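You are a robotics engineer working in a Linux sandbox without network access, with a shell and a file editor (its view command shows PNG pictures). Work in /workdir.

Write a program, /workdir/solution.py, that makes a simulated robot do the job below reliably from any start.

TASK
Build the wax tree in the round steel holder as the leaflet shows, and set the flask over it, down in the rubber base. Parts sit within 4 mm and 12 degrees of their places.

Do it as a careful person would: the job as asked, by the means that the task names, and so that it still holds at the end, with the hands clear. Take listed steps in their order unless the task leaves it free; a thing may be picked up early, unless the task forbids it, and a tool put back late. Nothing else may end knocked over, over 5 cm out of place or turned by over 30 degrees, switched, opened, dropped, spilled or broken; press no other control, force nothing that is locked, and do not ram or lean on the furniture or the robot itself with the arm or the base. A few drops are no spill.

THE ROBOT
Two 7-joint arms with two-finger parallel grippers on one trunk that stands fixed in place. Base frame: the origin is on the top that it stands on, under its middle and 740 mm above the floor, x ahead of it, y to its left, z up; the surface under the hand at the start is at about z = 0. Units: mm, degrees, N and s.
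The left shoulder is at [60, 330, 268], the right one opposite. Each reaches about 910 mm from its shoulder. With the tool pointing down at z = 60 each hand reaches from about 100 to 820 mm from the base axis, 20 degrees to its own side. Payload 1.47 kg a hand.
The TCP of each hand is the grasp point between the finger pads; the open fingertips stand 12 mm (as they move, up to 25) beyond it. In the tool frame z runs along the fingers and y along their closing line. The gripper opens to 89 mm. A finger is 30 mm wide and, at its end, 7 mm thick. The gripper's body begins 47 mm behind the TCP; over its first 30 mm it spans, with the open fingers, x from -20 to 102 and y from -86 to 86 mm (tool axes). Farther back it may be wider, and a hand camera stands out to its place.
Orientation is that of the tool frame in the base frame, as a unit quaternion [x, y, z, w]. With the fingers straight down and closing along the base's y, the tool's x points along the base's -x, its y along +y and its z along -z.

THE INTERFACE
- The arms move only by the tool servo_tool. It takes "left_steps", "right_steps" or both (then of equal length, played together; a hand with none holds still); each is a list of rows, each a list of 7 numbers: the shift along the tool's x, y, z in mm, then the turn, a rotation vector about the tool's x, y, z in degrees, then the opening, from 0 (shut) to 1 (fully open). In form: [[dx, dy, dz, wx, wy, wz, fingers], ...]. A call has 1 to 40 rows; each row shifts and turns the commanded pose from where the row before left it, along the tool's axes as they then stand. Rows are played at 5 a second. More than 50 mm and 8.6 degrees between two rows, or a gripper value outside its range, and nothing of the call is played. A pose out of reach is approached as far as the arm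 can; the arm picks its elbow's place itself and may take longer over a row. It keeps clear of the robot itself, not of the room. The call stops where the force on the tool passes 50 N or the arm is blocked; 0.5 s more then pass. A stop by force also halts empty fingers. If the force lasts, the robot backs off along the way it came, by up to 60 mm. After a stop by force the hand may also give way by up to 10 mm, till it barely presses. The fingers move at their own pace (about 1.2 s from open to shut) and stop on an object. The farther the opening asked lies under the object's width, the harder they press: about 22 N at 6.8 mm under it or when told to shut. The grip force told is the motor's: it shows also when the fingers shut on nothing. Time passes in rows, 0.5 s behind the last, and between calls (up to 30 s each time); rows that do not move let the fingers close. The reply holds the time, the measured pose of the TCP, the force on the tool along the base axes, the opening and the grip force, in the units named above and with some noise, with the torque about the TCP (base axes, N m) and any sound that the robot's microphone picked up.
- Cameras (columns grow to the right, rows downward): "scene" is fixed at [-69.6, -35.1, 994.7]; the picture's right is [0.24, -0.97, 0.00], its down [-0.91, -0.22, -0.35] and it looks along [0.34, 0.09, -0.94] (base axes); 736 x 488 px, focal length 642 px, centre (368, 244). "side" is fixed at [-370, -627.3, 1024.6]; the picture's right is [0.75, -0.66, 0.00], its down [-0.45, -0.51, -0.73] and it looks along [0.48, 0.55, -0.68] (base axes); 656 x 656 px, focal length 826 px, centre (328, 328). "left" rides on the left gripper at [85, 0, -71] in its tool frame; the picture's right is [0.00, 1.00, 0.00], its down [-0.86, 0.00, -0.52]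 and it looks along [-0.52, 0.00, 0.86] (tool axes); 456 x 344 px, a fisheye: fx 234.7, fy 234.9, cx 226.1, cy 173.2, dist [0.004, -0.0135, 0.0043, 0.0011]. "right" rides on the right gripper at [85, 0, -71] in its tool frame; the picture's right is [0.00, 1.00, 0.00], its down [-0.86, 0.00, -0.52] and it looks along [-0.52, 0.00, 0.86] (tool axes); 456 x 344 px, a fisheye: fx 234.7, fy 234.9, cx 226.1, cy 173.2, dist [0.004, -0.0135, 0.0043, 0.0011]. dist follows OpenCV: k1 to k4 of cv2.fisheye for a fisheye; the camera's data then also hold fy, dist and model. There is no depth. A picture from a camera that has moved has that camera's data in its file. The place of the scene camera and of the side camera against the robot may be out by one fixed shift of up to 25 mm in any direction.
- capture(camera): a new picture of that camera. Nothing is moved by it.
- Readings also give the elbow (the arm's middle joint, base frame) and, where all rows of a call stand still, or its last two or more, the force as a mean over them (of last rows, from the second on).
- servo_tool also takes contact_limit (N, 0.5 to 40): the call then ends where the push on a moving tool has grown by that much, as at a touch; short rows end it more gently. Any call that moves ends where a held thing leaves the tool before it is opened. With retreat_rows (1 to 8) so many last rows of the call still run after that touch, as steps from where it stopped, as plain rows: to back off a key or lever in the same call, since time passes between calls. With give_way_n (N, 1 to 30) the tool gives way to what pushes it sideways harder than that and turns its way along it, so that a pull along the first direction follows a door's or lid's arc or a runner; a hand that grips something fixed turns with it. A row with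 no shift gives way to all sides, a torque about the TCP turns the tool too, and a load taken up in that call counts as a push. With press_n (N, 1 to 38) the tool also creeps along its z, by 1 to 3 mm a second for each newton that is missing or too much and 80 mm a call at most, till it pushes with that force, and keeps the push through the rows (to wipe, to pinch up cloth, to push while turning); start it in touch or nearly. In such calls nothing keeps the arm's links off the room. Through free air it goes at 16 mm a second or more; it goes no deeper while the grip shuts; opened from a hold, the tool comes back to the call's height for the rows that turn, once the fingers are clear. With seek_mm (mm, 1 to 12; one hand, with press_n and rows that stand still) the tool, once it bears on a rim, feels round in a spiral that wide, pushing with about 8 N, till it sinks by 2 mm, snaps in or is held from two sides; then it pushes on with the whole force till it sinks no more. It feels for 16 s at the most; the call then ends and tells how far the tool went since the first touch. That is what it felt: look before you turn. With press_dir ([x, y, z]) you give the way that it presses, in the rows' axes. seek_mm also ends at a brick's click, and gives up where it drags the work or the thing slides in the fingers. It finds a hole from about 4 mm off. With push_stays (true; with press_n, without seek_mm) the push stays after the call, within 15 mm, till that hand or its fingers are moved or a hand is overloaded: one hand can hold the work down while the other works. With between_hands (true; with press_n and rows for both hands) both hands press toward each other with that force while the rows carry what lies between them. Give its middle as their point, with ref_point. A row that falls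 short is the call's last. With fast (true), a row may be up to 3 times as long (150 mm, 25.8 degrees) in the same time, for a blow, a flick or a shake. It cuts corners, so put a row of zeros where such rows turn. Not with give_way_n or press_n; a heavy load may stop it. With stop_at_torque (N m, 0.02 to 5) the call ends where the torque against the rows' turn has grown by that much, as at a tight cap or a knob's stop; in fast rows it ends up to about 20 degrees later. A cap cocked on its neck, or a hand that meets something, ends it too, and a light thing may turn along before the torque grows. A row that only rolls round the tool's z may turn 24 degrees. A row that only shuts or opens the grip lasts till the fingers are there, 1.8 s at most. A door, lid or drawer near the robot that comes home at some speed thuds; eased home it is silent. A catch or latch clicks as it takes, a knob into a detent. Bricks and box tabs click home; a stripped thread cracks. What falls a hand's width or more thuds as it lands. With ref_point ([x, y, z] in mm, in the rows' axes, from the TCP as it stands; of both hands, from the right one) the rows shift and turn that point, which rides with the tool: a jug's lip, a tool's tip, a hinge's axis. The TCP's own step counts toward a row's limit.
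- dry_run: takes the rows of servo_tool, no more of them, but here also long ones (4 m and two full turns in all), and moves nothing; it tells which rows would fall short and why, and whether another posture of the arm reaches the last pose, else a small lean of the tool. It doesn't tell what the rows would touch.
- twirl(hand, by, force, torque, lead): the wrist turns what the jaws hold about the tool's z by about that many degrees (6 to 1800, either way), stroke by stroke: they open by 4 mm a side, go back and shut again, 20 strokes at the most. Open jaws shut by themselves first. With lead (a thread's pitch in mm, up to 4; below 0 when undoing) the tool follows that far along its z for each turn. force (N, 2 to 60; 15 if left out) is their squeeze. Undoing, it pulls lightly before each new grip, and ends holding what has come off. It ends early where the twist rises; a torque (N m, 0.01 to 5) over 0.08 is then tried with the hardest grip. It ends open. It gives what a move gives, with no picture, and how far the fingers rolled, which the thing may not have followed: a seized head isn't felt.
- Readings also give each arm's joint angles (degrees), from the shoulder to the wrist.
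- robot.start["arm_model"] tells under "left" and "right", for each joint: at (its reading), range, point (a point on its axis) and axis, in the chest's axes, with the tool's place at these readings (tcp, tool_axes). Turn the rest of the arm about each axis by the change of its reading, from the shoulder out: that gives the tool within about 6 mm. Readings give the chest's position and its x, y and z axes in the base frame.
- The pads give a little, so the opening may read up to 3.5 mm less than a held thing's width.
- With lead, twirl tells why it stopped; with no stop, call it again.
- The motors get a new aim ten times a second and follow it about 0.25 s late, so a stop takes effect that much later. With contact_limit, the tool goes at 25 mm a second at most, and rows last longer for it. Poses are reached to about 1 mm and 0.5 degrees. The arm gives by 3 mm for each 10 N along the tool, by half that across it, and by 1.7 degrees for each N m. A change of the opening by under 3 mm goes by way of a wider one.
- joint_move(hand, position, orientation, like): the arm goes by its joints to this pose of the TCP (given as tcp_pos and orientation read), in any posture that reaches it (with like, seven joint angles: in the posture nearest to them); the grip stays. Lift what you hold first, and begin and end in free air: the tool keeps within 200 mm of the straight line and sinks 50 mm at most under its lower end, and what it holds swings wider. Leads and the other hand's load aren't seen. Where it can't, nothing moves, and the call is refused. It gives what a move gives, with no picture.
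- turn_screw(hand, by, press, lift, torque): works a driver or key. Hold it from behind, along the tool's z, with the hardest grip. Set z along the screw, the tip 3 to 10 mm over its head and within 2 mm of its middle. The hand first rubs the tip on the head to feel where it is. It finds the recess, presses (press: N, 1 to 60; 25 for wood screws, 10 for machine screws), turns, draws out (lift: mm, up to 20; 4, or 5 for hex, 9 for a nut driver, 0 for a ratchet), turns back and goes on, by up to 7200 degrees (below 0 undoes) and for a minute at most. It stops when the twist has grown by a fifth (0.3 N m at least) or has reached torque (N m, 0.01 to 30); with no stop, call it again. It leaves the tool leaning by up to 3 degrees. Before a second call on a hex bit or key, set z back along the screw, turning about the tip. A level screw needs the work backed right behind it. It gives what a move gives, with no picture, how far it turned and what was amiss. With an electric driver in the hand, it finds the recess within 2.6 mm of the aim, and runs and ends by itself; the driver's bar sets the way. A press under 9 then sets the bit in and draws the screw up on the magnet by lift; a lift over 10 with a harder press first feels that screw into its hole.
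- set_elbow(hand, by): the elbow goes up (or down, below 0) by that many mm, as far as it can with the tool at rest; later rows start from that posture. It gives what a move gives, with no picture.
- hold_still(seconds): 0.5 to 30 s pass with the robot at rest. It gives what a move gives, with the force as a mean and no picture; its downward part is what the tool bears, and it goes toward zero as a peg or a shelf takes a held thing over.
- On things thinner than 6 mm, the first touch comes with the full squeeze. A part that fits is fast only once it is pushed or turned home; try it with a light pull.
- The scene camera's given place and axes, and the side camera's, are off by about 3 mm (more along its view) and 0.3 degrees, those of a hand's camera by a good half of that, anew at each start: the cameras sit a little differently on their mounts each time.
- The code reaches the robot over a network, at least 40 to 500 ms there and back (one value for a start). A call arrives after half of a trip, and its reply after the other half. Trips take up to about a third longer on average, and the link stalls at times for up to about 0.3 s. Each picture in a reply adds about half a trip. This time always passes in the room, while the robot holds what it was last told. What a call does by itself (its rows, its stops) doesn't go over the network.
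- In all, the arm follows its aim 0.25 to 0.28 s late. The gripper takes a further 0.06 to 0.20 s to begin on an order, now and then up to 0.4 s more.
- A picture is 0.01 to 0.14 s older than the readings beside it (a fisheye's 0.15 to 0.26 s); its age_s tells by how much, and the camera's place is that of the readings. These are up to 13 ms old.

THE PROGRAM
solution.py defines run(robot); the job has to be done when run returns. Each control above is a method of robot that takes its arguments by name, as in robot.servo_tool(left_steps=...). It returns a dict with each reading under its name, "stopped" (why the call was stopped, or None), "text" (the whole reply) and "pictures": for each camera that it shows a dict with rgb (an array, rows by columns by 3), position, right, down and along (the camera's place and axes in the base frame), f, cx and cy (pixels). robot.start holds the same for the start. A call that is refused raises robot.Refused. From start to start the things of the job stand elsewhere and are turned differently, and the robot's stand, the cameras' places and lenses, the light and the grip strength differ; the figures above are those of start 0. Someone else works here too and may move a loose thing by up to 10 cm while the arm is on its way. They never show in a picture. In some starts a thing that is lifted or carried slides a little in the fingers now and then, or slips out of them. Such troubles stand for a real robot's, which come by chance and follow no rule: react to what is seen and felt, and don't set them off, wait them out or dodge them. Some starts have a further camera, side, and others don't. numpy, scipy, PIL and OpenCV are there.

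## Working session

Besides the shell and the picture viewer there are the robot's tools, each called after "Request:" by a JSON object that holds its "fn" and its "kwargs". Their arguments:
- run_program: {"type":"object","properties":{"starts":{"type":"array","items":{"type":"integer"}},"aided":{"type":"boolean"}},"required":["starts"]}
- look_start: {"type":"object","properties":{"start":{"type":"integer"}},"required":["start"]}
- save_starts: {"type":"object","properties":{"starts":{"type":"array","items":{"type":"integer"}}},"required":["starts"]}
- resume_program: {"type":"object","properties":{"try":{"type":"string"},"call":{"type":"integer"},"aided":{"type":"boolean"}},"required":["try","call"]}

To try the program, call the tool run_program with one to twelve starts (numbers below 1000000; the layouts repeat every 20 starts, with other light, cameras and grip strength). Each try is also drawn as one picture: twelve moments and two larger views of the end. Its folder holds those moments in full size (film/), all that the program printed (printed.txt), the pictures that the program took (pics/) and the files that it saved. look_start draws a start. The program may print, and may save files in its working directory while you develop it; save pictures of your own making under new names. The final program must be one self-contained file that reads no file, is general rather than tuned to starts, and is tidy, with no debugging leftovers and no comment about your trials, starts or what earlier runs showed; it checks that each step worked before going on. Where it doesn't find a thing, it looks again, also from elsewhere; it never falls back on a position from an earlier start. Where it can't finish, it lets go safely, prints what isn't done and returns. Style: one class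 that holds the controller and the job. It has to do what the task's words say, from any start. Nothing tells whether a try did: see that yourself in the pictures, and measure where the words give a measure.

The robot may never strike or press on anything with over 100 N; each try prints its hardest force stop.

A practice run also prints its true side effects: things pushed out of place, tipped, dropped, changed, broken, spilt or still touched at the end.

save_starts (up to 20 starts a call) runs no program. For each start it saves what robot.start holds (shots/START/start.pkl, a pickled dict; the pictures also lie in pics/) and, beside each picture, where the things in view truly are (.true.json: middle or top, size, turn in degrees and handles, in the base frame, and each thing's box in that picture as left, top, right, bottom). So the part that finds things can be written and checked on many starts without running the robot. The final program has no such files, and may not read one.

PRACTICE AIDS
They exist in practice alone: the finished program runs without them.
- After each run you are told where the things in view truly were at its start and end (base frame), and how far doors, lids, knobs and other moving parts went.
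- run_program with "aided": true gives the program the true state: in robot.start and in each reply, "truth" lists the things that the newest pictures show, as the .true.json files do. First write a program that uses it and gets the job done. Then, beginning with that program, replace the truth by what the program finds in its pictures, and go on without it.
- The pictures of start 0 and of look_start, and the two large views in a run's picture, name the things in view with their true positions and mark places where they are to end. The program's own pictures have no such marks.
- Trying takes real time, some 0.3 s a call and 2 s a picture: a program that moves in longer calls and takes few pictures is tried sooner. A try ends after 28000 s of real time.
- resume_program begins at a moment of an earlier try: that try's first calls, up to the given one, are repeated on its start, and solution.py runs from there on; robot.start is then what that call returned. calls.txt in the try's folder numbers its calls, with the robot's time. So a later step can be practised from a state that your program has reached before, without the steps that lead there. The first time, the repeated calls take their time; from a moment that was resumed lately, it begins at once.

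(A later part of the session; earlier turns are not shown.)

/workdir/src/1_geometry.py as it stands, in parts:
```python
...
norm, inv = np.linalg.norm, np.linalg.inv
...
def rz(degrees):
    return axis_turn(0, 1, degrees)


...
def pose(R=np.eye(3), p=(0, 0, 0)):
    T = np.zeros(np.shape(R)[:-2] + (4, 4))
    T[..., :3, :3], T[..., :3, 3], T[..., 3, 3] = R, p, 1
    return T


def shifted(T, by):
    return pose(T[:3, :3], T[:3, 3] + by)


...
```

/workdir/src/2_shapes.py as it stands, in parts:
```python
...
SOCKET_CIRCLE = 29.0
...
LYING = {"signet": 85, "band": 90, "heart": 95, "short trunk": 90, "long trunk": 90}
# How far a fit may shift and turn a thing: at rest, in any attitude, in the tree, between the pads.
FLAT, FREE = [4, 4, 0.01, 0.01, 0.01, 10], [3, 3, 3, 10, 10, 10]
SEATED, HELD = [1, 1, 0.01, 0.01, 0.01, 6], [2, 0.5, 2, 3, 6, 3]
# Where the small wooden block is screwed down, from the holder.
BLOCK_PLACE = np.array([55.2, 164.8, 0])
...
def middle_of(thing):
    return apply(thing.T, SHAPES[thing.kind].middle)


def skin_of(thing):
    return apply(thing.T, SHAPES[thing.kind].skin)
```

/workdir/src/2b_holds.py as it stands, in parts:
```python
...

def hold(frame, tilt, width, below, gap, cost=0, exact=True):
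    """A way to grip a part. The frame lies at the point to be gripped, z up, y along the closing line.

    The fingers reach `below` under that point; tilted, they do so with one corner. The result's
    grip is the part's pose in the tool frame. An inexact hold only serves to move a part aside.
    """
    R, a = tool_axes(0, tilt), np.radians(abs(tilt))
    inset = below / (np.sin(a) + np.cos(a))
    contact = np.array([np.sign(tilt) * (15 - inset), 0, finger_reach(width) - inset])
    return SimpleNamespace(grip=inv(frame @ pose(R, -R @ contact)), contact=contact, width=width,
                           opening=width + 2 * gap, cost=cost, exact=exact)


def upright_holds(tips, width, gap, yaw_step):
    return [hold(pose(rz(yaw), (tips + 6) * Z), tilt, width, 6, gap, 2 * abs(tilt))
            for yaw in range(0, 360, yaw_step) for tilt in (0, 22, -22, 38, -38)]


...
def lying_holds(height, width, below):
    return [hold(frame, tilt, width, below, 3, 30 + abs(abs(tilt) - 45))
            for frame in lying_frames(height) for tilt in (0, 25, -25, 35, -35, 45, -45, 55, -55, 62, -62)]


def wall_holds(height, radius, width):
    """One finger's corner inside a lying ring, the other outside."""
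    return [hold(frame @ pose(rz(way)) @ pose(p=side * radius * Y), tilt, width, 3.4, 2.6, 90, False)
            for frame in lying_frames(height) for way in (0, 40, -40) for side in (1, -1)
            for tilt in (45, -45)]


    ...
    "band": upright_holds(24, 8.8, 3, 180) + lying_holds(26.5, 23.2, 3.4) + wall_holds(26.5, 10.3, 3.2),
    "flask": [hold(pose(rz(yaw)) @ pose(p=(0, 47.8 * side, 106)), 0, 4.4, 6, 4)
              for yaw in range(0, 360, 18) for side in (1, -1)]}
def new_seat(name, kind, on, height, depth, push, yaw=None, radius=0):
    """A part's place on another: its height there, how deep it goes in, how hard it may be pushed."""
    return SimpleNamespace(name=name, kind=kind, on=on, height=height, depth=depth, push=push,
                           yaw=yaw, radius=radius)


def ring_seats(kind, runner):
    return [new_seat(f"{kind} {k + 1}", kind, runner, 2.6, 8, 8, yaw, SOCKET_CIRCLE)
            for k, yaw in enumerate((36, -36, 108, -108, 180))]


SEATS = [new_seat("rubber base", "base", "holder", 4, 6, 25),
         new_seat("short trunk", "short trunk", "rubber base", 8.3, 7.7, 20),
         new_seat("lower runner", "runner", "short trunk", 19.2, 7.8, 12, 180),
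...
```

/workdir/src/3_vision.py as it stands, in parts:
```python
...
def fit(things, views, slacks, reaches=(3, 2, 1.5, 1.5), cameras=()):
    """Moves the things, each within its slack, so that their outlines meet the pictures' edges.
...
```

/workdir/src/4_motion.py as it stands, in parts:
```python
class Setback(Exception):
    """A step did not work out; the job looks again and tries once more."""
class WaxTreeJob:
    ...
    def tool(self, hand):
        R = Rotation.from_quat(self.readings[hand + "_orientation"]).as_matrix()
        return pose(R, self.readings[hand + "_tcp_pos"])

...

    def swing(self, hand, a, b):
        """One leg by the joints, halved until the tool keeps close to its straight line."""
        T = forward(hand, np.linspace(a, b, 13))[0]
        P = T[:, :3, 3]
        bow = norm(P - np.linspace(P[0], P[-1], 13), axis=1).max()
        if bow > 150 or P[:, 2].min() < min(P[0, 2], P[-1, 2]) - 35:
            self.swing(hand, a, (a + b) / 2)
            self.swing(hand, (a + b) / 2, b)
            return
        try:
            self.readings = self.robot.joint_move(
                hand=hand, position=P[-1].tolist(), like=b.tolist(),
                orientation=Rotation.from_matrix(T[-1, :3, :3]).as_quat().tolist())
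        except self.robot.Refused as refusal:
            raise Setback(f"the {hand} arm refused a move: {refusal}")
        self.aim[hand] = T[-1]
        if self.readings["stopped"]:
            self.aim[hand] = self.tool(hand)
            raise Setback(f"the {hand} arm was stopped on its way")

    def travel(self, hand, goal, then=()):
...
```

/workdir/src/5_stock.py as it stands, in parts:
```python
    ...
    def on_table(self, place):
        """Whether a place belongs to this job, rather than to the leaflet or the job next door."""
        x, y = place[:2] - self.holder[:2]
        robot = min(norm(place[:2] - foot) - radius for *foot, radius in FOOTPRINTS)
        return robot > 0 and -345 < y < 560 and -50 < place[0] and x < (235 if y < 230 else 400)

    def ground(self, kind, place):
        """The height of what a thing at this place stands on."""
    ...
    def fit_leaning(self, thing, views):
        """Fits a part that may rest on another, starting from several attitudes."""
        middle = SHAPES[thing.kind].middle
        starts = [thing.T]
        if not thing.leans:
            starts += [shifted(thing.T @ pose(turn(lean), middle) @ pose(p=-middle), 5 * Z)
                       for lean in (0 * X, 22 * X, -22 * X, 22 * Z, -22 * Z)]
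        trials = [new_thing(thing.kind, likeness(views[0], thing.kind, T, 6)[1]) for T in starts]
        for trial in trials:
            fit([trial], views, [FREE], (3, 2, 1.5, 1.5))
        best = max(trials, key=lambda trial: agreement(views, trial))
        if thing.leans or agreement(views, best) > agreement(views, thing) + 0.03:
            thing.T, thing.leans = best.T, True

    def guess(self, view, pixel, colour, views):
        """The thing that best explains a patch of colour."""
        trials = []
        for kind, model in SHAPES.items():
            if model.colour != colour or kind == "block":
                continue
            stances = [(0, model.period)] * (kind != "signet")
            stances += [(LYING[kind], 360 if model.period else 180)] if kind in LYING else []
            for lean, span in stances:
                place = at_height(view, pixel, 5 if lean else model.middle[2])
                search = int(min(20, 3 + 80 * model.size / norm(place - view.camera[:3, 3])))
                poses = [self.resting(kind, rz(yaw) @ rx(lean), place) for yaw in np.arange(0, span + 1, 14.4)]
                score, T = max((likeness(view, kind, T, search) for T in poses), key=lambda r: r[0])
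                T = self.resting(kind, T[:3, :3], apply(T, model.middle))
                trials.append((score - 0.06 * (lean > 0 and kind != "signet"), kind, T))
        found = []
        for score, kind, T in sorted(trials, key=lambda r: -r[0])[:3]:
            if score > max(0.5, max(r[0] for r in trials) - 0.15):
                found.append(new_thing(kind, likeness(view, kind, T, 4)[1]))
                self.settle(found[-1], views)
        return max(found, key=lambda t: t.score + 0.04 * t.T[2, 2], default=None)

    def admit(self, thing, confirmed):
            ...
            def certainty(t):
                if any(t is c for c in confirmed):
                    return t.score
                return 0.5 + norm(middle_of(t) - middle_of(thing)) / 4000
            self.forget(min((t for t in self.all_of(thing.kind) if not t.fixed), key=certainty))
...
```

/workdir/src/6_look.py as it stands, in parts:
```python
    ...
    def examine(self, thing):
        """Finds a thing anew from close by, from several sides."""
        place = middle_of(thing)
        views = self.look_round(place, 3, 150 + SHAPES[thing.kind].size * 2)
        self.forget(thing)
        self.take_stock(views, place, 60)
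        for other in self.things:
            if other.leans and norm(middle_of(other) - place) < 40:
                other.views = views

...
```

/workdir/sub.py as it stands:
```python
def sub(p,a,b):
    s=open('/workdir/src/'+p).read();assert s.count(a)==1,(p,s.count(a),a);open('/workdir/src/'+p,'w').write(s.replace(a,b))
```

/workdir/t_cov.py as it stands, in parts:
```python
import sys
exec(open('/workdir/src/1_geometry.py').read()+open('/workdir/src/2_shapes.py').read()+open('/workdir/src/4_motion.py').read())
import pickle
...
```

```bash
cd /workdir; cat src/7_plan.py src/8_handle.py src/9_job.py; cat data.py job.py tt.py t11.py show11.sh
```

```text
    # ------------------------------------------------------------ choosing grips

    def place_of(self, seat):
        """Where a part's foot belongs, on its support as that now stands."""
        offset = rz((seat.yaw or 0) - 180) @ [seat.radius, 0, seat.height]
        return apply(self.tree[seat.on].T, offset)

    def yaw_error(self, seat, T):
        return 0 if seat.yaw is None else wrap(heading(T[:, 0]) - seat.yaw, SHAPES[seat.kind].period)

    def seat_goals(self, seat):
        """The poses in which a part may go into its seat. Flat parts can be turned afterwards."""
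        goals, step = [], {"runner": 72, "flask": 18, "long trunk": 18}.get(seat.kind, 15 if seat.yaw else 30)
        for yaw in range(0, 360, step):
            T = pose(rz((seat.yaw or 0) + yaw), self.place_of(seat))
            off = abs(self.yaw_error(seat, T))
            goals.append(SimpleNamespace(T=T, seat=seat, cost=(70 + 0.3 * off) * (off > 1),
                                         rise=140 if seat.kind == "flask" else 55))
        return goals

    def table_goals(self, thing):
        """Poses on free spots of the mat; a lying part is best left with its foot away from the robot."""
        model = SHAPES[thing.kind]
        spots = np.stack(np.meshgrid(np.arange(190.0, 500, 15), np.arange(-300.0, 420, 15), [0]), -1)
        spots = spots.reshape(-1, 3)
        room = cKDTree(self.room_without(thing)[:, :2]).query(spots[:, :2])[0] - model.size
        cost = 0.2 * norm(spots - [330, 30, 0], axis=1) + 3 * np.maximum(0, 45 - room)
        cost[(room < 15) | (norm(spots - self.holder, axis=1) < 85 + model.size)] = np.inf
        stances = [(0, 60 * (model.period == 180 and thing.kind != "heart"))]
        stances += [(LYING[thing.kind], 0), (-LYING[thing.kind], 0)] if thing.kind in LYING else []
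        goals = []
        for _ in range(4):
            k = cost.argmin()
            for (lean, extra), yaw in itertools.product(stances, range(0, 360, 30)):
                T = self.resting(thing.kind, rz(yaw) @ rx(lean), spots[k])
                extra += 0.8 * angle(T[:3, 2], -X) * (lean != 0)
                goals.append(SimpleNamespace(T=T, seat=None, cost=cost[k] + extra, rise=55))
            cost[norm(spots - spots[k], axis=1) < 90] = np.inf
        return [goal for goal in goals if goal.cost < np.inf]

    @staticmethod
    def way_out(T):
        """The steepest direction along the pads."""
        way = Z - T[:3, 1] * T[2, 1]
        return way / norm(way)

    def tightness(self, T, opening, room, rise):
        """What the lack of room costs when the hand comes down to T; infinite where it would touch."""
        boxes, way = hand_boxes(opening), self.way_out(T)
        spare = np.where(np.arange(len(boxes)) < 4, 0, 2.5)
        if (self.hand_gaps(T, boxes, room) <= spare).any():
            return np.inf
        gap = min((self.hand_gaps(shifted(T, up * way), boxes, room) - spare).min()
                  for up in (3, *range(15, rise, 20)))
        gap = min(gap, self.hand_gaps(shifted(T, rise * way), hand_boxes(LOOKING), room).min() - 4)
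        return 12 * max(0, 3.5 - gap) ** 2 if gap > 0.3 else np.inf

    def access(self, hand, T, opening, room, rise, known):
        """The postures at and above a tool pose, with their cost; `known` keeps earlier answers."""
        key = (opening, (T.round(2) + 0).tobytes())
        if key not in known:
            known[key] = self.tightness(T, opening, room, rise)
        if (hand, key) not in known:
            known[hand, key] = None
            found = zip(*self.postures(hand, T)) if known[key] < np.inf else ()
            for q, cost in itertools.islice(found, 0, 20, 4):
                above = self.posture_near(hand, shifted(T, rise * self.way_out(T)), q)
                if above is not None and self.arm_gaps(hand, above, PARKED)[0] > 0:
                    cost += sum(120 for by, F in self.failed if by == hand and alike(F, T, 12, 15))
                    known[hand, key] = SimpleNamespace(at=q, above=above, cost=cost + known[key])
                    break
        return known[hand, key]

    def best_goal(self, hand, grip, opening, goals, known):
        """The cheapest goal for a part that is held so, as (cost, goal, access), or None."""
        best = None
        for goal in sorted(goals, key=lambda goal: goal.cost):
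            T = goal.T @ inv(grip)
            if T[2, 2] < -0.35 and (best is None or goal.cost + 30 < best[0]):
                way = self.access(hand, T, opening, self.room, goal.rise, known)
                if way and (best is None or goal.cost + way.cost < best[0]):
                    best = goal.cost + way.cost, goal, way
        return best

    def plan(self, things, goals):
        """The cheapest thing, hand and hold that lead to one of the goals, or None."""
        best, lowest, known, placings = None, np.inf, {}, {}
        aside = all(goal.seat is None for goal in goals)
        least = min((goal.cost for goal in goals), default=np.inf) + 20
        for thing in things:
            room, tried = self.room_without(thing), {}
            bias = 0.5 * min(norm((middle_of(thing) - self.holder)[:2]), 130)
            for grasp in sorted(HOLDS[thing.kind], key=lambda grasp: grasp.cost):
                T = thing.T @ inv(grasp.grip)
                if T[2, 2] > -0.35 or abs(T[2, 1]) > 0.6 or not (grasp.exact or aside) or all(
                        (goal.T @ inv(grasp.grip))[2, 2] > -0.35 for goal in goals):
                    continue
                for hand in HANDS:
                    if bias + grasp.cost + 20 + least > lowest:
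                        break
                    way = self.access(hand, T, grasp.opening, room, 55, tried)
                    if way is None or bias + grasp.cost + way.cost + least > lowest:
                        continue
                    key = hand, id(grasp)
                    if key not in placings:
                        placings[key] = self.best_goal(hand, grasp.grip, grasp.opening, goals, known)
                    if placings[key] and bias + grasp.cost + way.cost + placings[key][0] < lowest:
                        lowest = bias + grasp.cost + way.cost + placings[key][0]
                        best = SimpleNamespace(thing=thing, hand=hand, hold=grasp, way=way, goal=placings[key][1])
        return best

    def plan_turn(self, part, goal):
        """The cheapest hand and hold that turn a part in its seat without a change of posture, or None."""
        room, known, moves = self.room_without(part), {}, []
        for grasp, hand in itertools.product(HOLDS[part.kind], HANDS):
            start, end = part.T @ inv(grasp.grip), goal @ inv(grasp.grip)
            way = start[2, 2] < -0.99 and self.access(hand, start, grasp.opening, room, 55, known)
            if way:
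                roll = wrap(heading(part.T[:, 0]) - heading(goal[:, 0])) * MIRROR[hand][1, 1]
                q = self.posture_near(hand, end, way.at + roll * np.eye(7)[6])
                if q is not None and abs(q[6]) < 165:
                    cost = way.cost + 40 * self.is_parked(hand) + 0.3 * abs(q[6])
                    moves.append(SimpleNamespace(thing=part, hand=hand, hold=grasp, way=way, cost=cost))
        return min(moves, key=lambda move: move.cost, default=None)

    # ------------------------------------------------------------ handling

    def check_reach(self, hand, T):
        """Asks the robot whether it would follow a straight move."""
        reply = self.robot.dry_run(**{hand + "_steps": self.rows(hand, self.aim[hand], T, 10)})
        if "fall short" in reply["text"]:
            self.failed.append((hand, T))
            raise Setback(f"the {hand} arm cannot reach down there")

    def rise(self, hand, by=55):
        T = self.aim[hand]
        self.slide(hand, shifted(T, by * self.way_out(T)), step=10)

    def close_on(self, move):
        """Comes down on a thing from above it, and grips it."""
        hand, thing, grasp = move.hand, move.thing, move.hold
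        T = thing.T @ inv(grasp.grip)
        way = self.way_out(T)
        if self.tightness(T, grasp.opening, self.room_without(thing), 55) == np.inf:
            raise Setback(f"there is no room to grip the {thing.kind}")
        self.check_reach(hand, T)
        self.set_jaws(hand, grasp.opening, still=0)
        touched = self.steer(hand, shifted(T, 20 * way), grasp.contact) or self.slide(
            hand, shifted(self.aim[hand], (T[2, 3] - self.tool(hand)[2, 3]) * way), step=3, contact_limit=3)
        if self.tool(hand)[2, 3] - T[2, 3] < 2:
            if touched:
                self.rise(hand, 0.5)
            self.set_jaws(hand, 0)
            if abs(self.opening(hand) - grasp.width) < 2:
                off = inv(self.tool(hand)) @ thing.T - grasp.grip
                return shifted(grasp.grip, off[:3, 3] * [1, 0, 1])
        self.failed.append((hand, T))
        self.withdraw(hand, grasp)
        raise Setback(f"the {thing.kind} was not gripped")

    def hover(self, move):
        """Brings the empty hand over a thing, and looks."""
        if self.jaws[move.hand] != LOOKING:
            self.set_jaws(move.hand, LOOKING, still=0)
        self.travel(move.hand, move.way.above, [move.way.at])
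        return self.look(move.hand)

    def withdraw(self, hand, grasp, by=55):
        self.set_jaws(hand, grasp.opening)
        self.rise(hand, by)
        self.set_jaws(hand, LOOKING, still=0)

    def pick(self, move):
        hand, thing = move.hand, move.thing
        before, view = thing.T, self.hover(move)
        self.take_stock([view], middle_of(thing), 130)
        if not self.sightings(thing, [view]):
            self.failed.append((hand, thing.T @ inv(move.hold.grip)))
            raise Setback(f"the {thing.kind} is hidden from the hand")
        if not any(thing is t for t in self.things) or not alike(before, thing.T, 8, 15):
            raise Setback(f"the {thing.kind} has moved")
        load = new_thing(thing.kind, self.close_on(move))
        load.hold, load.width, load.aside = move.hold, self.opening(hand), move.goal.seat is None
        load.misses, load.unsure = 0, thing.kind not in ROUND and thing.kind != "runner"
        self.load[hand] = load
        self.forget(thing)
        self.survey_room()
        self.rise(hand)
        self.check_held(hand)

    def check_held(self, hand):
        if self.opening(hand) < max(0.4 * self.load[hand].width, 1):
            raise Setback(f"the {self.load[hand].kind} slipped out")

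    def foot(self, hand):
        return (self.tool(hand) @ self.load[hand].T)[:3, 3]

    def let_go(self, hand):
        load = self.load[hand]
        thing = new_thing(load.kind, self.tool(hand) @ load.T)
        self.load[hand] = None
        self.things.append(thing)
        self.withdraw(hand, load.hold)
        return thing

    def deliver(self, hand, seat):
        """Takes the held part to its seat or, where that cannot be, to a free spot."""
        load, best = self.load[hand], None
        if not load.aside and load.misses < 3:
            if load.unsure:
                self.show(hand)
                load.unsure = False
            best = self.best_goal(hand, load.T, load.hold.opening, self.seat_goals(seat), {})
        best = best or self.best_goal(hand, load.T, load.hold.opening, self.table_goals(load), {})
        if best is None:
            raise Setback(f"there is no place for the {load.kind}")
        _, goal, way = best
        self.travel(hand, way.above, [way.at])
        self.check_held(hand)
        if goal.seat is None:
            self.set_down(hand, goal.T)
        else:
            self.insert(hand, seat, goal.T[:3, :3])

    def set_down(self, hand, goal):
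        T = shifted(goal @ inv(self.load[hand].T), -3 * Z)
        self.check_reach(hand, T)
        self.slide(hand, shifted(T, 15 * Z), step=10, contact_limit=3) or self.slide(hand, T, step=2, contact_limit=2.5)
        self.check_held(hand)
        thing = self.let_go(hand)
        thing.T = self.resting(thing.kind, goal[:3, :3], middle_of(thing))
        self.take_stock([self.look(hand)], middle_of(thing), 60)

    def insert(self, hand, seat, R):
        """Lowers the held part into its seat, feeling for the rim and the bottom, and lets go."""
        load = self.load[hand]
        view = self.look(hand)
        self.gauge(hand, [view])
        if load.kind not in ROUND:
            self.refit(seat.on, behind(view, self.tool(hand), self.carried_boxes(hand)[-1:]))
        place = self.place_of(seat)
        T = pose(R, place) @ inv(load.T)
        self.check_reach(hand, T)
        touched = self.steer(hand, shifted(T, (seat.depth + 3) * Z), load.T[:3, 3])
        for force in () if touched else (3, 5, 8, seat.push, seat.push):
            left = self.foot(hand)[2] - place[2]
            if left < 0.8 or (force > 8 and left > seat.depth - 0.3):
                break
            self.slide(hand, shifted(self.aim[hand], -(left + 1 + 0.3 * force) * Z), step=1.5, contact_limit=force)
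            self.check_held(hand)
        if self.foot(hand)[2] - place[2] > 1.5:
            load.misses, load.unsure = load.misses + 1, load.kind not in ROUND
            self.rise(hand, 140 if load.kind == "flask" else 55)
            raise Setback(f"the {seat.name} did not go in")
        self.tree[seat.name] = part = self.let_go(hand)
        part.fixed, part.T = True, pose(rz(heading(part.T[:, 0])), place)
        if seat.yaw is not None and abs(self.yaw_error(seat, part.T)) < 30:
            part.T = pose(rz(seat.yaw + self.yaw_error(seat, part.T)), place)
        self.inspect(hand, seat)

    def inspect(self, hand, seat):
        """Checks that the part stands in its seat, after the hand has left it."""
        view = self.look(hand)
        self.refit(seat.on if seat.radius else seat.name, view)

    def is_askew(self, seat):
        off = abs(self.yaw_error(seat, self.tree[seat.name].T))
        if seat.radius:
            return off > 5 or abs(wrap(heading(self.tree[seat.on].T[:, 0]) - 180)) > 3
        return off > (2.5 if seat.kind == "runner" else 5)

    def square_up(self, seat):
        """Turns a part in its seat; a ring takes its runner along to the right bearing."""
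        part = self.tree[seat.name]
        support = self.tree[seat.on]
        R = rz(heading(part.T[:, 0]) - self.yaw_error(seat, part.T))
        place = support.T[:3, 3] + rz(seat.yaw) @ [seat.radius, 0, seat.height]
        move = self.plan_turn(part, pose(R, place))
        if move is None:
            raise Setback(f"the {seat.name} cannot be turned")
        hand = move.hand
        self.refit(seat.on if seat.radius else seat.name, self.hover(move))
        grip = self.close_on(move)
        self.slide(hand, shifted(pose(R, place) @ inv(grip), 0.3 * Z), step=2, contact_limit=8)
        turned = self.tool(hand) @ grip
        self.withdraw(hand, move.hold)
        if seat.radius:
            support.T = pose(rz(180 + heading(turned[:3, 3] - support.T[:3, 3]) - seat.yaw), support.T[:3, 3])
        part.T = pose(rz(heading(turned[:, 0])), self.place_of(seat))
        self.inspect(hand, seat)

    # ------------------------------------------------------------ the job

    def loose(self, kind=None):
        return [t for t in self.things if not t.fixed and t.kind != "rack" and kind in (None, t.kind)]

    def strays(self, seat):
        """What lies in the holder or close against it, and has to go before the base comes."""
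        return [t for t in self.loose() if seat.kind == "base" and t.kind not in ROUND
                and norm((skin_of(t) - self.holder)[:, :2], axis=1).min() < (72 if t.T[2, 2] < 0.7 else 62)]

    def fetch(self, seat):
        """Picks up a part for the seat, or one that first has to be put elsewhere."""
        strays = self.strays(seat)
        parts = strays or self.loose(seat.kind)
        if not parts:
            self.search()
            if not self.loose(seat.kind):
                raise Setback(f"no {seat.kind} is to be seen")
            return
        for part in parts:
            if part.leans and not part.views:
                self.examine(part)
                return
        move = None if strays else self.plan(parts, self.seat_goals(seat))
        for part in parts:
            move = move or self.plan([part], self.table_goals(part))
        if move is None:
            self.examine(parts[self.random.integers(len(parts))])
            raise Setback(f"there is no way to grip the {parts[0].kind}")
        self.pick(move)

    def advance(self, seat):
        """Takes the next step towards filling a seat; tells whether it is filled."""
        holding = [hand for hand in HANDS if self.load[hand]]
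        if holding:
            self.deliver(holding[0], seat)
        elif seat.name not in self.tree:
            self.fetch(seat)
        elif self.is_askew(seat):
            self.square_up(seat)
        else:
            return True
        return False

    def recover(self):
        """After a setback: notes what has slipped out, and looks for it."""
        self.readings = self.robot.hold_still(seconds=0.5)
        for hand in HANDS:
            if self.load[hand] and self.opening(hand) < max(0.4 * self.load[hand].width, 1):
                place = self.foot(hand) * [1, 1, 0]
                self.load[hand] = None
                self.rise(hand, 40)
                self.search(place)

    def fill(self, seat):
        trouble = "it would not stay in place"
        for _ in range(24):
            try:
                if self.advance(seat):
                    return
            except Setback as setback:
                trouble = setback
                self.recover()
        raise Setback(trouble)

    def work(self):
        try:
            self.survey()
            for seat in SEATS:
                self.fill(seat)
        except Setback as setback:
            print(f"Stopped: {setback}. Not done:", ", ".join(s.name for s in SEATS if s.name not in self.tree))
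        for hand in HANDS:
            with contextlib.suppress(Setback):
                self.park(hand)


def run(robot):
    WaxTreeJob(robot).work()
import glob,pickle,sys,time as _t
exec(''.join(open(f).read() for f in sorted(glob.glob('/workdir/src/[123]_*.py'))))
np.set_printoptions(precision=2,suppress=True,linewidth=200)
CAM=pose(ry(-31.3)@rz(90),[85,0,-71])
KIND={'rubber sprue base':'base','short wax trunk':'short trunk','long wax trunk':'long trunk','wax runner':'runner','green signet pattern':'signet','blue band pattern':'band','purple heart pattern':'heart'}
def folder(s): return glob.glob('/workdir/runs/00[89]_start%d'%s)[0]
def load_views(s):
    V=[];TT=[]
    for f in sorted(glob.glob(folder(s)+'/cap*.pkl')):
        o=pickle.load(open(f,'rb'))
        for t in o['truth'] or []:
            if not any(u['name']==t['name'] and np.linalg.norm(np.subtract(u['centre'],t['centre']))<3 for u in TT): TT.append(t)
        for h,p in o['pictures'].items():
            if h in HANDS:
                v=make_view(p,h,given_camera(p),[]);e=o.get('extra');v.tool=pose(Rotation.from_quat(e[h+'_orientation']).as_matrix(),e[h+'_tcp_pos']) if e else v.camera@inv(CAM);v.camera=v.tool@CAM if e else v.camera;v.screens=[(v.tool,hand_boxes(89)[:9])];v.rgb=p['rgb'];V.append(v)
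    return V,TT
def true_pose(t):
    k=KIND[t['name']];c=np.array(t['centre'],float);y=t['yaw'];S=SHAPES[k]
    R=rz(y-90) if k=='runner' else rz(y)
    if k=='signet': R=R@rx(t['tilt'])
    P=S.points@R.T;lo,hi=P.min(0),P.max(0)
    if k=='runner':
        P=S.points@rz(-90).T;return k,pose(R,c-rz(y)@((P.min(0)+P.max(0))/2))
    return k,pose(R,c-R@((S.points.min(0)+S.points.max(0))/2))
def crop(v,P,mm=30,out=260,img=None):
    P=np.array(P,float);e=v.camera[:3,3];w=P-e;d=norm(w);w/=d
    r=v.camera[:3,0];r=r-w*(r@w);r/=norm(r);dn=np.cross(w,r)
    g=(np.arange(out)-out/2+.5)*2*mm/out
    uv=project(v,P+g[None,:,None]*r+g[:,None,None]*dn).astype(np.float32)
    im=cv2.remap(v.rgb[...,::-1].copy() if img is None else img,uv[...,0],uv[...,1],cv2.INTER_CUBIC)
    im=np.clip((im/255.)**.75*255,0,255).astype(np.uint8)
    def pr(Q):
        Q=np.asarray(Q,float)-e;s=d/(Q@w);return np.stack([(Q@r)*s,(Q@dn)*s],-1)*out/2/mm+out/2-.5
    return np.ascontiguousarray(im),pr
def drawn(v,items,out=260,mm=None,at=None):
    S=SHAPES[items[0][0]];im,pr=crop(v,apply(items[0][1],S.middle) if at is None else at,mm or S.size*1.15,out)
    for k,T in items:
        P=outline(v,SHAPES[k],T)[0]
        for u in pr(apply(T,P)): cv2.circle(im,tuple(int(a) for a in np.round(u)),1,(0,255,255),-1)
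    return im
def sheet(ims,n=6,name='/workdir/v/l.png'):
    ims=list(ims)
    while len(ims)%n: ims.append(ims[0]*0)
    cv2.imwrite(name,np.vstack([np.hstack(ims[i:i+n]) for i in range(0,len(ims),n)]))
def label(im,t): cv2.putText(im,t,(3,13),0,.45,(255,255,255),1,cv2.LINE_AA);return im
exec(open('/workdir/src/2b_holds.py').read())
def cap(run,n):
    o=pickle.load(open('/workdir/runs/%s/cap%04d.pkl'%(run,n),'rb'));e=o['extra'];r=e['readings'];(h,p),=o['pictures'].items()
    tool={k:pose(Rotation.from_quat(r[k+'_orientation']).as_matrix(),r[k+'_tcp_pos']) for k in HANDS}
    v=make_view(p,h,tool[h]@e['mount'][h],[(tool[k],hand_boxes(r[k+'_gripper_width'])[:9 if k==h else None]) for k in HANDS]);v.rgb=p['rgb'];v.tool=tool;v.state=SimpleNamespace(**e);v.truth=o['truth'];v.n=n
    return v
import glob,pickle,sys,time as _t
exec(open('/workdir/data.py').read())
exec(''.join(open(f).read() for f in sorted(glob.glob('/workdir/src/[4-9]_*.py'))))
def job(st):
    if isinstance(st,str): st=pickle.load(open(st,'rb'))
    if not isinstance(st,dict): st=vars(st)
    j=WaxTreeJob.__new__(WaxTreeJob);vars(j).update(st);j.random=np.random.default_rng(0);j.furnish(j.holder);return j
import sys,glob,pickle,numpy as np
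run=sys.argv[1];lo=int(sys.argv[2]);hi=int(sys.argv[3]) if len(sys.argv)>3 else 9999;last={}
for f in sorted(glob.glob('/workdir/runs/%s/cap*.pkl'%run)):
    n=int(f[-8:-4])
    if not lo<=n<=hi: continue
    o=pickle.load(open(f,'rb'));H=o['extra']['holder'];out=[]
    for t in o['truth'] or []:
        c=np.array(t['centre'])
        if np.linalg.norm((c-H)[:2])<60:
            s='%s(%d,%d,%d)y%d t%d z%s'%(t['name'].replace('wax ','').replace('green ','').replace('blue ','')[:5],*np.round(c-H),t['yaw'],t['tilt'],'-'.join('%d'%z for z in t['foot_top_z']))
            if s not in last: out.append(s)
            last[s]=1
    if out: print(n,' '.join(out))
exec(open('/workdir/data.py').read())
exec(open('/workdir/src/2b_holds.py').read())
exec(''.join(open(f).read() for f in sorted(glob.glob('/workdir/src/[457]_*.py'))))
def mk(s):
    j=WaxTreeJob.__new__(WaxTreeJob);j.load={'left':None,'right':None};j.failed=[];j.floor=60;j.random=np.random.default_rng(0)
    j.readings={h+'_joint angles':PARKED for h in HANDS}
    det=pickle.load(open('v/det%d.pkl'%s,'rb'));fit_,_=pickle.load(open('v/fit%d.pkl'%s,'rb'))
    j.things=[new_thing(t.kind,t.T,t.kind=='holder') for t in fit_]+[new_thing(t.kind,t.T,t.kind=='block') for t in det if t.kind in('rack','block','flask')]
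    H=j.all_of('holder')[0];j.holder=H.T[:3,3];j.tree={'holder':H};j.furnish(j.holder);return j
def desc(j,m,goals):
    c,g,w=j.best_goal(m.hand,m.hold.grip,m.hold.opening,goals,{});T=m.thing.T@inv(m.hold.grip);G=g.T@inv(m.hold.grip)
    return g,'%s%s%.0f/%.0f(%.0f+%.0f)'%(m.hand[0],'' if m.hold.exact else 'W',angle(T[:3,2],-Z),angle(G[:3,2],-Z),m.way.cost,w.cost)
if __name__=='__main__':
  for s in map(int,sys.argv[1:]):
    j=mk(s);out=[];t0=_t.time()
    for seat in SEATS:
        for k in range(8):
            stray=[t for t in j.things if not t.fixed and seat.kind=='base' and t.kind!='rack' and norm((skin_of(t)-j.holder)[:,:2],axis=1).min()<(72 if t.T[2,2]<.7 else 60)]
            parts=[t for t in j.all_of(seat.kind) if not t.fixed];goals=j.seat_goals(seat)
            m=None if stray else j.plan(parts,goals)
            if m:
                g,d=desc(j,m,goals);out.append(seat.kind[:2]+':'+d+('t%.0f'%j.yaw_error(seat,g.T) if g.cost else ''));m.thing.T=pose(rz(seat.yaw or 0),g.T[:3,3]);m.thing.fixed=True;j.tree[seat.name]=m.thing;j.survey_room();break
            for t in stray or parts:
                goals=j.table_goals(t);m=j.plan([t],goals)
                if m: break
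            if not m: out.append('FAIL '+seat.name+str([(t.kind,middle_of(t).round()) for t in stray or parts]));break
            g,d=desc(j,m,goals);out.append('RELAY-'+t.kind[:2]+':'+d);t.T=g.T;j.survey_room()
        if seat.name not in j.tree:
            t=parts[0];t.T=pose(rz(seat.yaw or 0),j.place_of(seat));t.fixed=True;j.tree[seat.name]=t;j.survey_room()
    print(s,'%.0fs'%(_t.time()-t0),' '.join(out),flush=True)
cat v/a.txt v/b.txt | python -c "
import sys,re
for l in sys.stdin:
    w=l.split(' ');keep=[]
    for x in w:
        m=re.search(r':[lr]0/0\((\d+)\+(\d+)\)$',x.strip())
        if m and int(m[1])<80 and int(m[2])<80 and 'RELAY' not in x: continue
        keep.append(x.strip())
    print(' '.join(keep).replace('RELAY','R'))
"
```

View /workdir/start0/pics/000_scene.png

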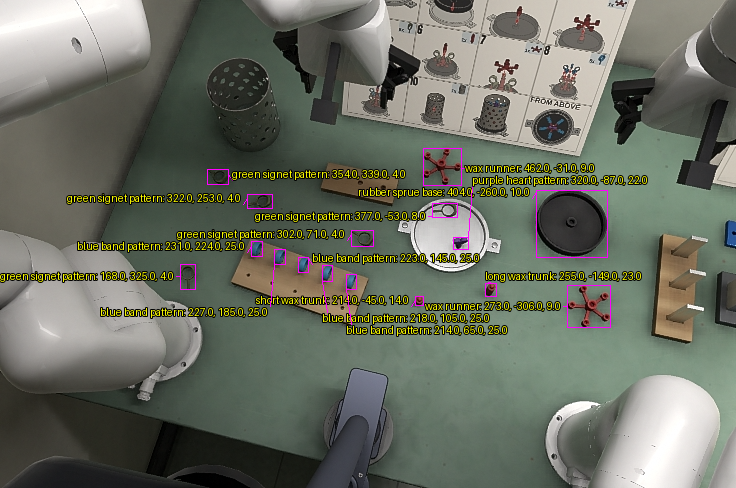

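```bash
cd /workdir; grep -n "== " runs/014_start14/log.txt; ls runs/014_start14/state*; awk '/== lower runner/,/== signet 1/' runs/014_start14/log.txt | cut -c1-170 | tail -42; ls *.py
```

```text
69:== rubber base #67 104s
96:== short trunk #92 143s
132:== lower runner #125 190s
173:== signet 1 #163 250s
207:== signet 2 #194 317s
239:== signet 3 #223 368s
runs/014_start14/state0067.pkl
runs/014_start14/state0077.pkl
runs/014_start14/state0092.pkl
runs/014_start14/state0104.pkl
runs/014_start14/state0125.pkl
runs/014_start14/state0134.pkl
runs/014_start14/state0148.pkl
runs/014_start14/state0163.pkl
runs/014_start14/state0176.pkl
runs/014_start14/state0194.pkl
runs/014_start14/state0204.pkl
runs/014_start14/state0223.pkl
runs/014_start14/state0235.pkl
runs/014_start14/state0242.pkl
runs/014_start14/state0243.pkl
runs/014_start14/state0244.pkl
runs/014_start14/state0245.pkl
runs/014_start14/state0246.pkl
runs/014_start14/state0247.pkl
runs/014_start14/state0248.pkl
runs/014_start14/state0249.pkl
runs/014_start14/state0250.pkl
runs/014_start14/state0251.pkl
runs/014_start14/state0252.pkl
runs/014_start14/state0253.pkl
runs/014_start14/state0254.pkl
runs/014_start14/state0255.pkl
runs/014_start14/state0256.pkl
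runs/014_start14/state0257.pkl
runs/014_start14/state0258.pkl
runs/014_start14/state0259.pkl
runs/014_start14/state0260.pkl
runs/014_start14/state0261.pkl
runs/014_start14/state0262.pkl
runs/014_start14/state0263.pkl
== lower runner #125 190s
PICK #125 right runner[ 438.1 -162.7    6.4] y64 t0 s0.94 tilt 0 cost 13 exact 
   #126 194s joint r [ 438.1 -162.4   89.7] F [ 1.  -0.5  0.1] w 50.3 [ 10   3  14 139  -1  38 141]  
   #128 capture right
   #130 198s servo r [ 438.2 -162.7   89.6] F [-0.4  0.9 -1.1] w 19.8 L  
   #131 200s servo r [ 438.6 -163.2   54.2] F [ 0.  -0.2  0. ] w 19.8 L4  
   #132 202s servo r [ 438.8 -163.2   33.5] F [-1.2 -0.3 -0.6] w 19.8 L3  
   #133 204s servo r [ 438.9 -163.4   33.6] F [0.  0.  0.2] w 13.7 L  
   #134 206s servo r [ 439.2 -163.8   88.6] F [ 0.  -0.3 -1. ] w 13.7 L  
 got w 13.7 (15.0) runner[ 438.6 -163.5    6.4] y64 t0 s0.98
   #135 208s joint r [337.2 -71.1 119.6] F [ 0.  -0.1 -0.3] w 13.7 [ 21  -8  22 145   4  43 111]  
 INSERT #135 lower runner right yaw 108 lean 0
   #137 capture right
 GAUGE #137 1 runner moved 0.40 agree 0.53 dfoot [0. 0. 0.] drot [0. 0. 0.]
 REFIT #137 short trunk [-0.5 -0.3] yaw 1.2 -> 1.9 agree 0.65
   #139 212s servo r [337.1 -71.2  75.3] F [ 0.8 -0.1  0. ] w 13.7 L4  
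   #140 215s servo r [337.1 -71.2  65.7] F [ 0.4 -0.6  1. ] w 13.7 L3 TOUCH 
   #141 217s servo r [337.6 -71.   65.7] F [-0.4 -0.1  1.8] w 13.7 L5 TOUCH 
   #142 218s servo r [338.  -70.6  65.7] F [-0.1  0.5  1.4] w 13.7 L8 TOUCH 
   #143 220s servo r [338.1 -70.3  65.3] F [-3.  -1.6 11.3] w 13.7 L12  
 LETGO foot [338.2 -70.4  32.1] ('lower runner', array([1. , 1. , 0.6]))
   #144 222s servo r [338.  -70.4  65.6] F [ 0.1 -0.1  0.6] w 20.4 L  
   #145 224s servo r [336.8 -71.5 115.2] F [-0.1  0.3 -0.4] w 20.4 L  
   #146 225s servo r [336.9 -71.6 114.9] F [ 0.  -0.7 -0.5] w 50.4 L  
   #148 capture right
 REFIT #148 lower runner [0.4 1.8] yaw -179.8 -> -175.9 agree 0.73
 TURN #148 lower runner 4.1
   #149 232s joint r [337.6 -69.6 120.6] F [-0.4  0.2 -0.7] w 50.4 [ 48  -8  -5 145  -1  43   4]  
   #151 capture right
 REFIT #151 lower runner [-0.1 -1.5] yaw -175.9 -> -175.9 agree 0.60
   #153 235s servo r [337.9 -69.8 120.5] F [ 0.6 -0.1 -0.1] w 20.4 L  
   #154 238s servo r [337.6 -71.9  85.1] F [ 0.5 -0.3 -0.3] w 20.4 L4  
   #155 239s servo r [337.3 -70.8  85.6] F [-1.  0.  1.] w 20.4 L  
   #156 241s servo r [337.5 -70.8  65.5] F [-0.4  0.2  1.2] w 20.4 L3  
   #157 242s servo r [337.4 -70.9  65.5] F [-0.3  0.8  1.1] w 14.9 L  
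   #158 243s servo r [337.7 -72.1  65.6] F [-0.5  0.4  0.1] w 14.9 L8  
   #159 245s servo r [337.6 -71.8  65.3] F [-0.3  0.1 -0.4] w 19.7 L  
   #160 247s servo r [337.1 -72.  121.3] F [-0.1 -0.6 -0.2] w 19.7 L  
   #161 249s servo r [337.2 -72.  121.1] F [ 0.5  0.2 -1.3] w 50.1 L  
   #163 capture right
 REFIT #163 lower runner [ 0.4 -0.2] yaw 179.9 -> -179.8 agree 0.62
== signet 1 #163 250s
base.py
cam.py
crops.py
data.py
dev_head.py
ex.py
exlib.py
fit0.py
g1.py
g2.py
g3.py
g4.py
job.py
kin0.py
mk.py
ov.py
solution.py
sub.py
t1.py
t10.py
t11.py
t12.py
t13.py
t14.py
t15.py
t2.py
t3.py
t4.py
t5.py
t6.py
t7.py
t8.py
t9.py
t_cov.py
t_kin.py
tr.py
tt.py
views.py
```

```bash
cd /workdir; cp -r src src_c4; cat > ed.py <<'EOF'
from sub import sub
# holds
sub('2_shapes.py','''# How far a fit may shift and turn a thing: at rest, in any attitude, in the tree, between the pads.
FLAT, FREE = [4, 4, 0.01, 0.01, 0.01, 10], [3, 3, 3, 10, 10, 10]
SEATED, HELD = [1, 1, 0.01, 0.01, 0.01, 6], [2, 0.5, 2, 3, 6, 3]
''','''# How far a fit may shift and turn a thing: at rest, in any attitude, on its pin, rocking on its pin.
FLAT, FREE = [4, 4, 0.01, 0.01, 0.01, 10], [3, 3, 3, 10, 10, 10]
SEATED, ROCKING = [0.15, 0.15, 0.01, 0.01, 0.01, 6], [0.5, 0.5, 0.3, 6, 6, 6]
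# The same between the pads, which close along y: held by flat faces, round the axis, by its edges.
BY_FACES, BY_SHAFT, BY_EDGES = [2, 0.15, 2, 0.3, 2, 0.3], [2, 0.15, 2, 0.3, 2, 8], [2, 0.5, 2, 3, 6, 3]
''')
sub('2b_holds.py','def hold(frame, tilt, width, below, gap, cost=0, exact=True):','def hold(frame, tilt, width, below, gap, slack, cost=0, exact=True):')
sub('2b_holds.py','opening=width + 2 * gap, cost=cost, exact=exact)','opening=width + 2 * gap, slack=slack, cost=cost, exact=exact)')
sub('2b_holds.py','''    return [hold(pose(rz(yaw), (tips + 6) * Z), tilt, width, 6, gap, 2 * abs(tilt))''','''    slack = BY_FACES if yaw_step == 180 else BY_SHAFT
    return [hold(pose(rz(yaw), (tips + 6) * Z), tilt, width, 6, gap, slack, 2 * abs(tilt))''')
sub('2b_holds.py','width, below, 3, 30 + abs','width, below, 3, BY_EDGES, 30 + abs')
sub('2b_holds.py','''    """One finger's corner inside a lying ring, the other outside."""
    return [hold(frame @ pose(rz(way)) @ pose(p=side * radius * Y), tilt, width, 3.4, 2.6, 90, False)
            for frame in lying_frames(height) for way in (0, 40, -40) for side in (1, -1)
            for tilt in (45, -45)]''','''    """One finger's corner inside a lying ring and the other outside, away from the ring's head."""
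    frames = [frame @ pose(rz(way)) @ pose(p=side * radius * Y)
              for frame in lying_frames(height) for way in (0, 40, -40) for side in (1, -1)]
    return [hold(frame, tilt, width, 3.4, 4, BY_EDGES, 90, False)
            for frame in frames if frame[2, 3] < height + 1 for tilt in (45, -45)]''')
sub('2b_holds.py','0, 4.4, 6, 4)','0, 4.4, 6, 4, BY_EDGES)')
sub('2b_holds.py','''    return [new_seat(f"{kind} {k + 1}", kind, runner, 2.6, 8, 8, yaw, SOCKET_CIRCLE)
            for k, yaw in enumerate((36, -36, 108, -108, 180))]''','''    """The sockets in an order that keeps the loose runner in balance."""
    return [new_seat(f"{kind} {k + 1}", kind, runner, 2.6, 8, 8, yaw, SOCKET_CIRCLE)
            for k, yaw in enumerate((36, 180, -36, 108, -108))]''')
sub('2b_holds.py','"rubber base", 8.3, 7.7, 20','"rubber base", 9, 7, 20')
# swing
sub('4_motion.py','''    def swing(self, hand, a, b):
        """One leg by the joints, halved until the tool keeps close to its straight line."""''','''    def swing(self, hand, a, b):
        """One leg by the joints, halved until it is near a straight line and the robot accepts it."""''')
sub('4_motion.py','''        if bow > 150 or P[:, 2].min() < min(P[0, 2], P[-1, 2]) - 35:
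            self.swing(hand, a, (a + b) / 2)
            self.swing(hand, (a + b) / 2, b)
            return
        try:
            self.readings = self.robot.joint_move(
                hand=hand, position=P[-1].tolist(), like=b.tolist(),
                orientation=Rotation.from_matrix(T[-1, :3, :3]).as_quat().tolist())
        except self.robot.Refused as refusal:
            raise Setback(f"the {hand} arm refused a move: {refusal}")
        self.aim[hand] = T[-1]
        if self.readings["stopped"]:
            self.aim[hand] = self.tool(hand)
            raise Setback(f"the {hand} arm was stopped on its way")
''','''        if bow < 150 and P[:, 2].min() > min(P[0, 2], P[-1, 2]) - 35:
            with contextlib.suppress(self.robot.Refused):
                self.readings = self.robot.joint_move(
                    hand=hand, position=P[-1].tolist(), like=b.tolist(),
                    orientation=Rotation.from_matrix(T[-1, :3, :3]).as_quat().tolist())
                self.aim[hand] = self.tool(hand) if self.readings["stopped"] else T[-1]
                if self.readings["stopped"]:
                    raise Setback(f"the {hand} arm was stopped on its way")
                return
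        if abs(a - b).max() < 12:
            raise Setback(f"the {hand} arm refused a move")
        self.swing(hand, a, (a + b) / 2)
        self.swing(hand, (a + b) / 2, b)
''')
# stock
sub('5_stock.py','x < (235 if y < 230 else 400)','x < (185 if y < 245 else 400)')
sub('5_stock.py','''            fit([trial], views, [FREE], (3, 2, 1.5, 1.5))
''','''            fit([trial], views, [FREE], (3, 2, 1.5, 1.5))
            if len(views) == 1:
                self.drop_along(trial, middle_of(trial) - views[0].camera[:3, 3])
''')
sub('5_stock.py','''    def guess(self''','''    def drop_along(self, thing, line):
        """Moves a thing along a line of sight until its lowest point is on the ground."""
        lowest = min(skin_of(thing), key=lambda point: point[2])
        thing.T = shifted(thing.T, line * (self.ground(thing.kind, lowest) - lowest[2]) / line[2])

    def guess(self''')
sub('5_stock.py','''                if any(t is c for c in confirmed):
                    return t.score
                return 0.5 + norm(middle_of(t) - middle_of(thing)) / 4000''','''                distance = norm(middle_of(t) - middle_of(thing))
                return t.score if distance > 140 or any(t is c for c in confirmed) else 0.5 + distance / 4000''')
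sub('6_look.py','if other.leans and norm(middle_of(other) - place) < 40:','if norm(middle_of(other) - place) < 40:')
EOF
python ed.py; (OMP_NUM_THREADS=1 python t11.py 0 2 4 6 8 10 12 14 16 18 > v/a.txt 2>&1 &  OMP_NUM_THREADS=1 python t11.py 1 3 5 7 9 11 13 15 17 19 > v/b.txt 2>&1; wait); bash show11.sh | cut -c1-330
```

```text
0 38s R-si:lW40/40(30+45) R-he:l0/0(25+29) si:r40/45(36+33) si:r40/45(49+30) si:l40/45(67+46) si:r50/35(45+26)t60 si:l40/45(55+62)t-75
2 60s sh:l38/38(26+25) ru:r22/22(27+19) si:r40/45(35+33) si:r40/45(41+30) si:l40/45(41+47) si:l40/45(41+46)t45 si:l40/45(72+34)t-75 ru:r22/22(29+15) ba:r22/22(28+28) FAIL flask[('flask', array([-9., -1., 65.]))]
4 48s R-si:lW52/40(44+69) si:r30/55(38+37) si:r30/55(53+35) si:l50/35(59+30)t45 R-si:r20/20(130+65) si:r40/45(92+28)t45 R-si:lW50/50(384+39) si:l30/55(61+34)t-60 ru:r22/22(32+20) ba:r35/35(48+48)t-45
6 63s R-si:l32/40(40+32) R-lo:l0/0(26+28) si:l40/45(46+23) si:r50/35(49+30) si:r40/45(66+84) si:r40/45(81+29)t45 R-si:l40/40(30+32) si:r40/45(66+53)t-45 ru:r22/22(31+23)
8 40s sh:l22/22(25+18) si:r40/45(20+42) si:r50/35(60+30) si:l30/55(45+33)t30 si:l57/28(141+45)t60 R-si:l50/50(63+44) si:l30/55(68+30)t-60 fl:l0/0(166+23)
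10 58s R-si:rW51/50(46+49) si:l40/45(37+23) si:l40/45(60+31) si:l30/55(78+43) si:l30/55(54+69)t45 si:l40/45(97+29)t-45 lo:r22/22(33+26) ru:r22/22(30+21) he:l38/38(34+29)
12 60s R-si:l8/30(33+29) si:l40/45(52+23) si:l30/55(13+68) si:l40/45(208+40) R-si:l5/5(34+26) si:r40/45(59+32)t75 R-si:r30/30(38+27) si:l30/55(69+30)t-60 ru:r22/22(29+21)
14 48s si:l40/45(30+50) si:r40/45(55+30) si:l40/45(50+46) si:r30/55(38+48)t-60 si:l40/45(69+34)t-75
16 39s R-si:rW39/50(48+68) si:r30/55(43+33) si:l40/45(168+35) R-si:r40/40(40+60) si:r20/65(95+58)t45 FAIL signet 4[('signet', array([291., 363.,   4.])), ('signet', array([483., 236.,   4.]))] FAIL signet 5[('signet', array([483., 236.,   4.]))] ru:r22/22(31+18)
18 44s R-si:lW41/50(51+47) si:r40/45(47+33) si:r30/55(62+34) si:l30/55(67+110) si:r30/55(68+33)t75 R-si:r21/50(39+44) si:r40/45(76+39)t-45
1 50s R-lo:l0/0(24+28) si:l40/45(15+50) si:r40/45(37+30) si:l40/45(58+46) si:r40/45(87+28)t45 si:l40/45(87+34)t-75 ru:r22/22(28+17)
3 64s sh:l22/22(28+23) si:r30/55(27+49) si:l40/45(39+63) si:l40/45(45+72) si:l40/45(58+54)t-75 R-si:r30/30(40+50) R-si:l30/30(43+46) R-si:l30/30(43+46) R-si:l30/30(43+46) R-si:l30/30(43+46) R-si:l30/30(43+46) R-si:l30/30(43+46) R-si:l30/30(43+46) ru:r22/22(24+15)
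5 69s R-si:r30/30(22+37) R-si:r11/30(39+45) sh:l38/38(39+25) si:l40/45(58+32) si:r50/35(55+29) si:l30/55(68+35)t45 R-si:l30/30(23+32) si:r20/65(71+69)t60 FAIL signet 5[('signet', array([74., 21.,  4.]))] lo:r22/22(34+26) ru:r22/22(29+22)
7 52s R-si:l30/30(25+48) R-he:r0/0(25+28) si:r40/45(44+45) si:l40/45(51+31) si:l40/45(59+39) si:l40/45(70+43)t45 si:l30/55(69+34)t-60 ru:l22/22(25+20)
9 42s R-si:rW50/50(57+44) si:r40/45(40+36) si:l40/45(44+31) si:l30/55(17+74) si:l40/45(88+43)t45 R-si:l30/30(18+31) si:r40/45(80+52)t-45
11 68s R-sh:r0/0(27+24) R-si:l31/30(32+16) si:l40/45(38+23) si:l40/45(49+32) R-si:r30/30(37+20) si:l20/65(38+64)t30 R-si:l30/30(16+30) si:r40/45(93+29)t45 FAIL signet 5[('signet', array([290., 114.,   4.]))] ru:r38/38(38+20) he:l38/38(91+30)
13 42s R-si:lW47/40(33+47) FAIL rubber base[('signet', array([297.,  22.,   8.]))] si:l40/45(62+23) si:r40/45(56+38) si:r40/45(95+84) si:r20/65(111+65)t60 FAIL signet 5[('signet', array([297.,  22.,   8.]))] lo:l35/35(53+75) ru:r22/22(27+20)
15 65s ru:r22/22(26+20) si:l40/45(36+23) si:l40/45(39+32) si:l50/35(66+42) si:r30/55(54+34)t75 R-si:l30/30(43+30) si:l20/65(38+66)t-60 ru:r22/22(26+18) ba:l22/22(30+23) ba:r22/22(33+22)
17 47s R-si:r30/40(34+12) sh:l22/22(25+28) si:r40/45(43+33) si:r50/35(56+29) si:l40/45(65+46) si:r40/45(51+28)t45 si:r30/55(41+51)t-60
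19 56s R-si:r3/20(72+52) R-lo:l0/0(27+33) si:l40/45(72+21) si:l30/55(70+57) si:l57/28(175+36) si:l50/35(154+49)t60 R-si:l40/40(83+30) si:l20/65(40+70)t-60 ba:l22/22(22+20)
```

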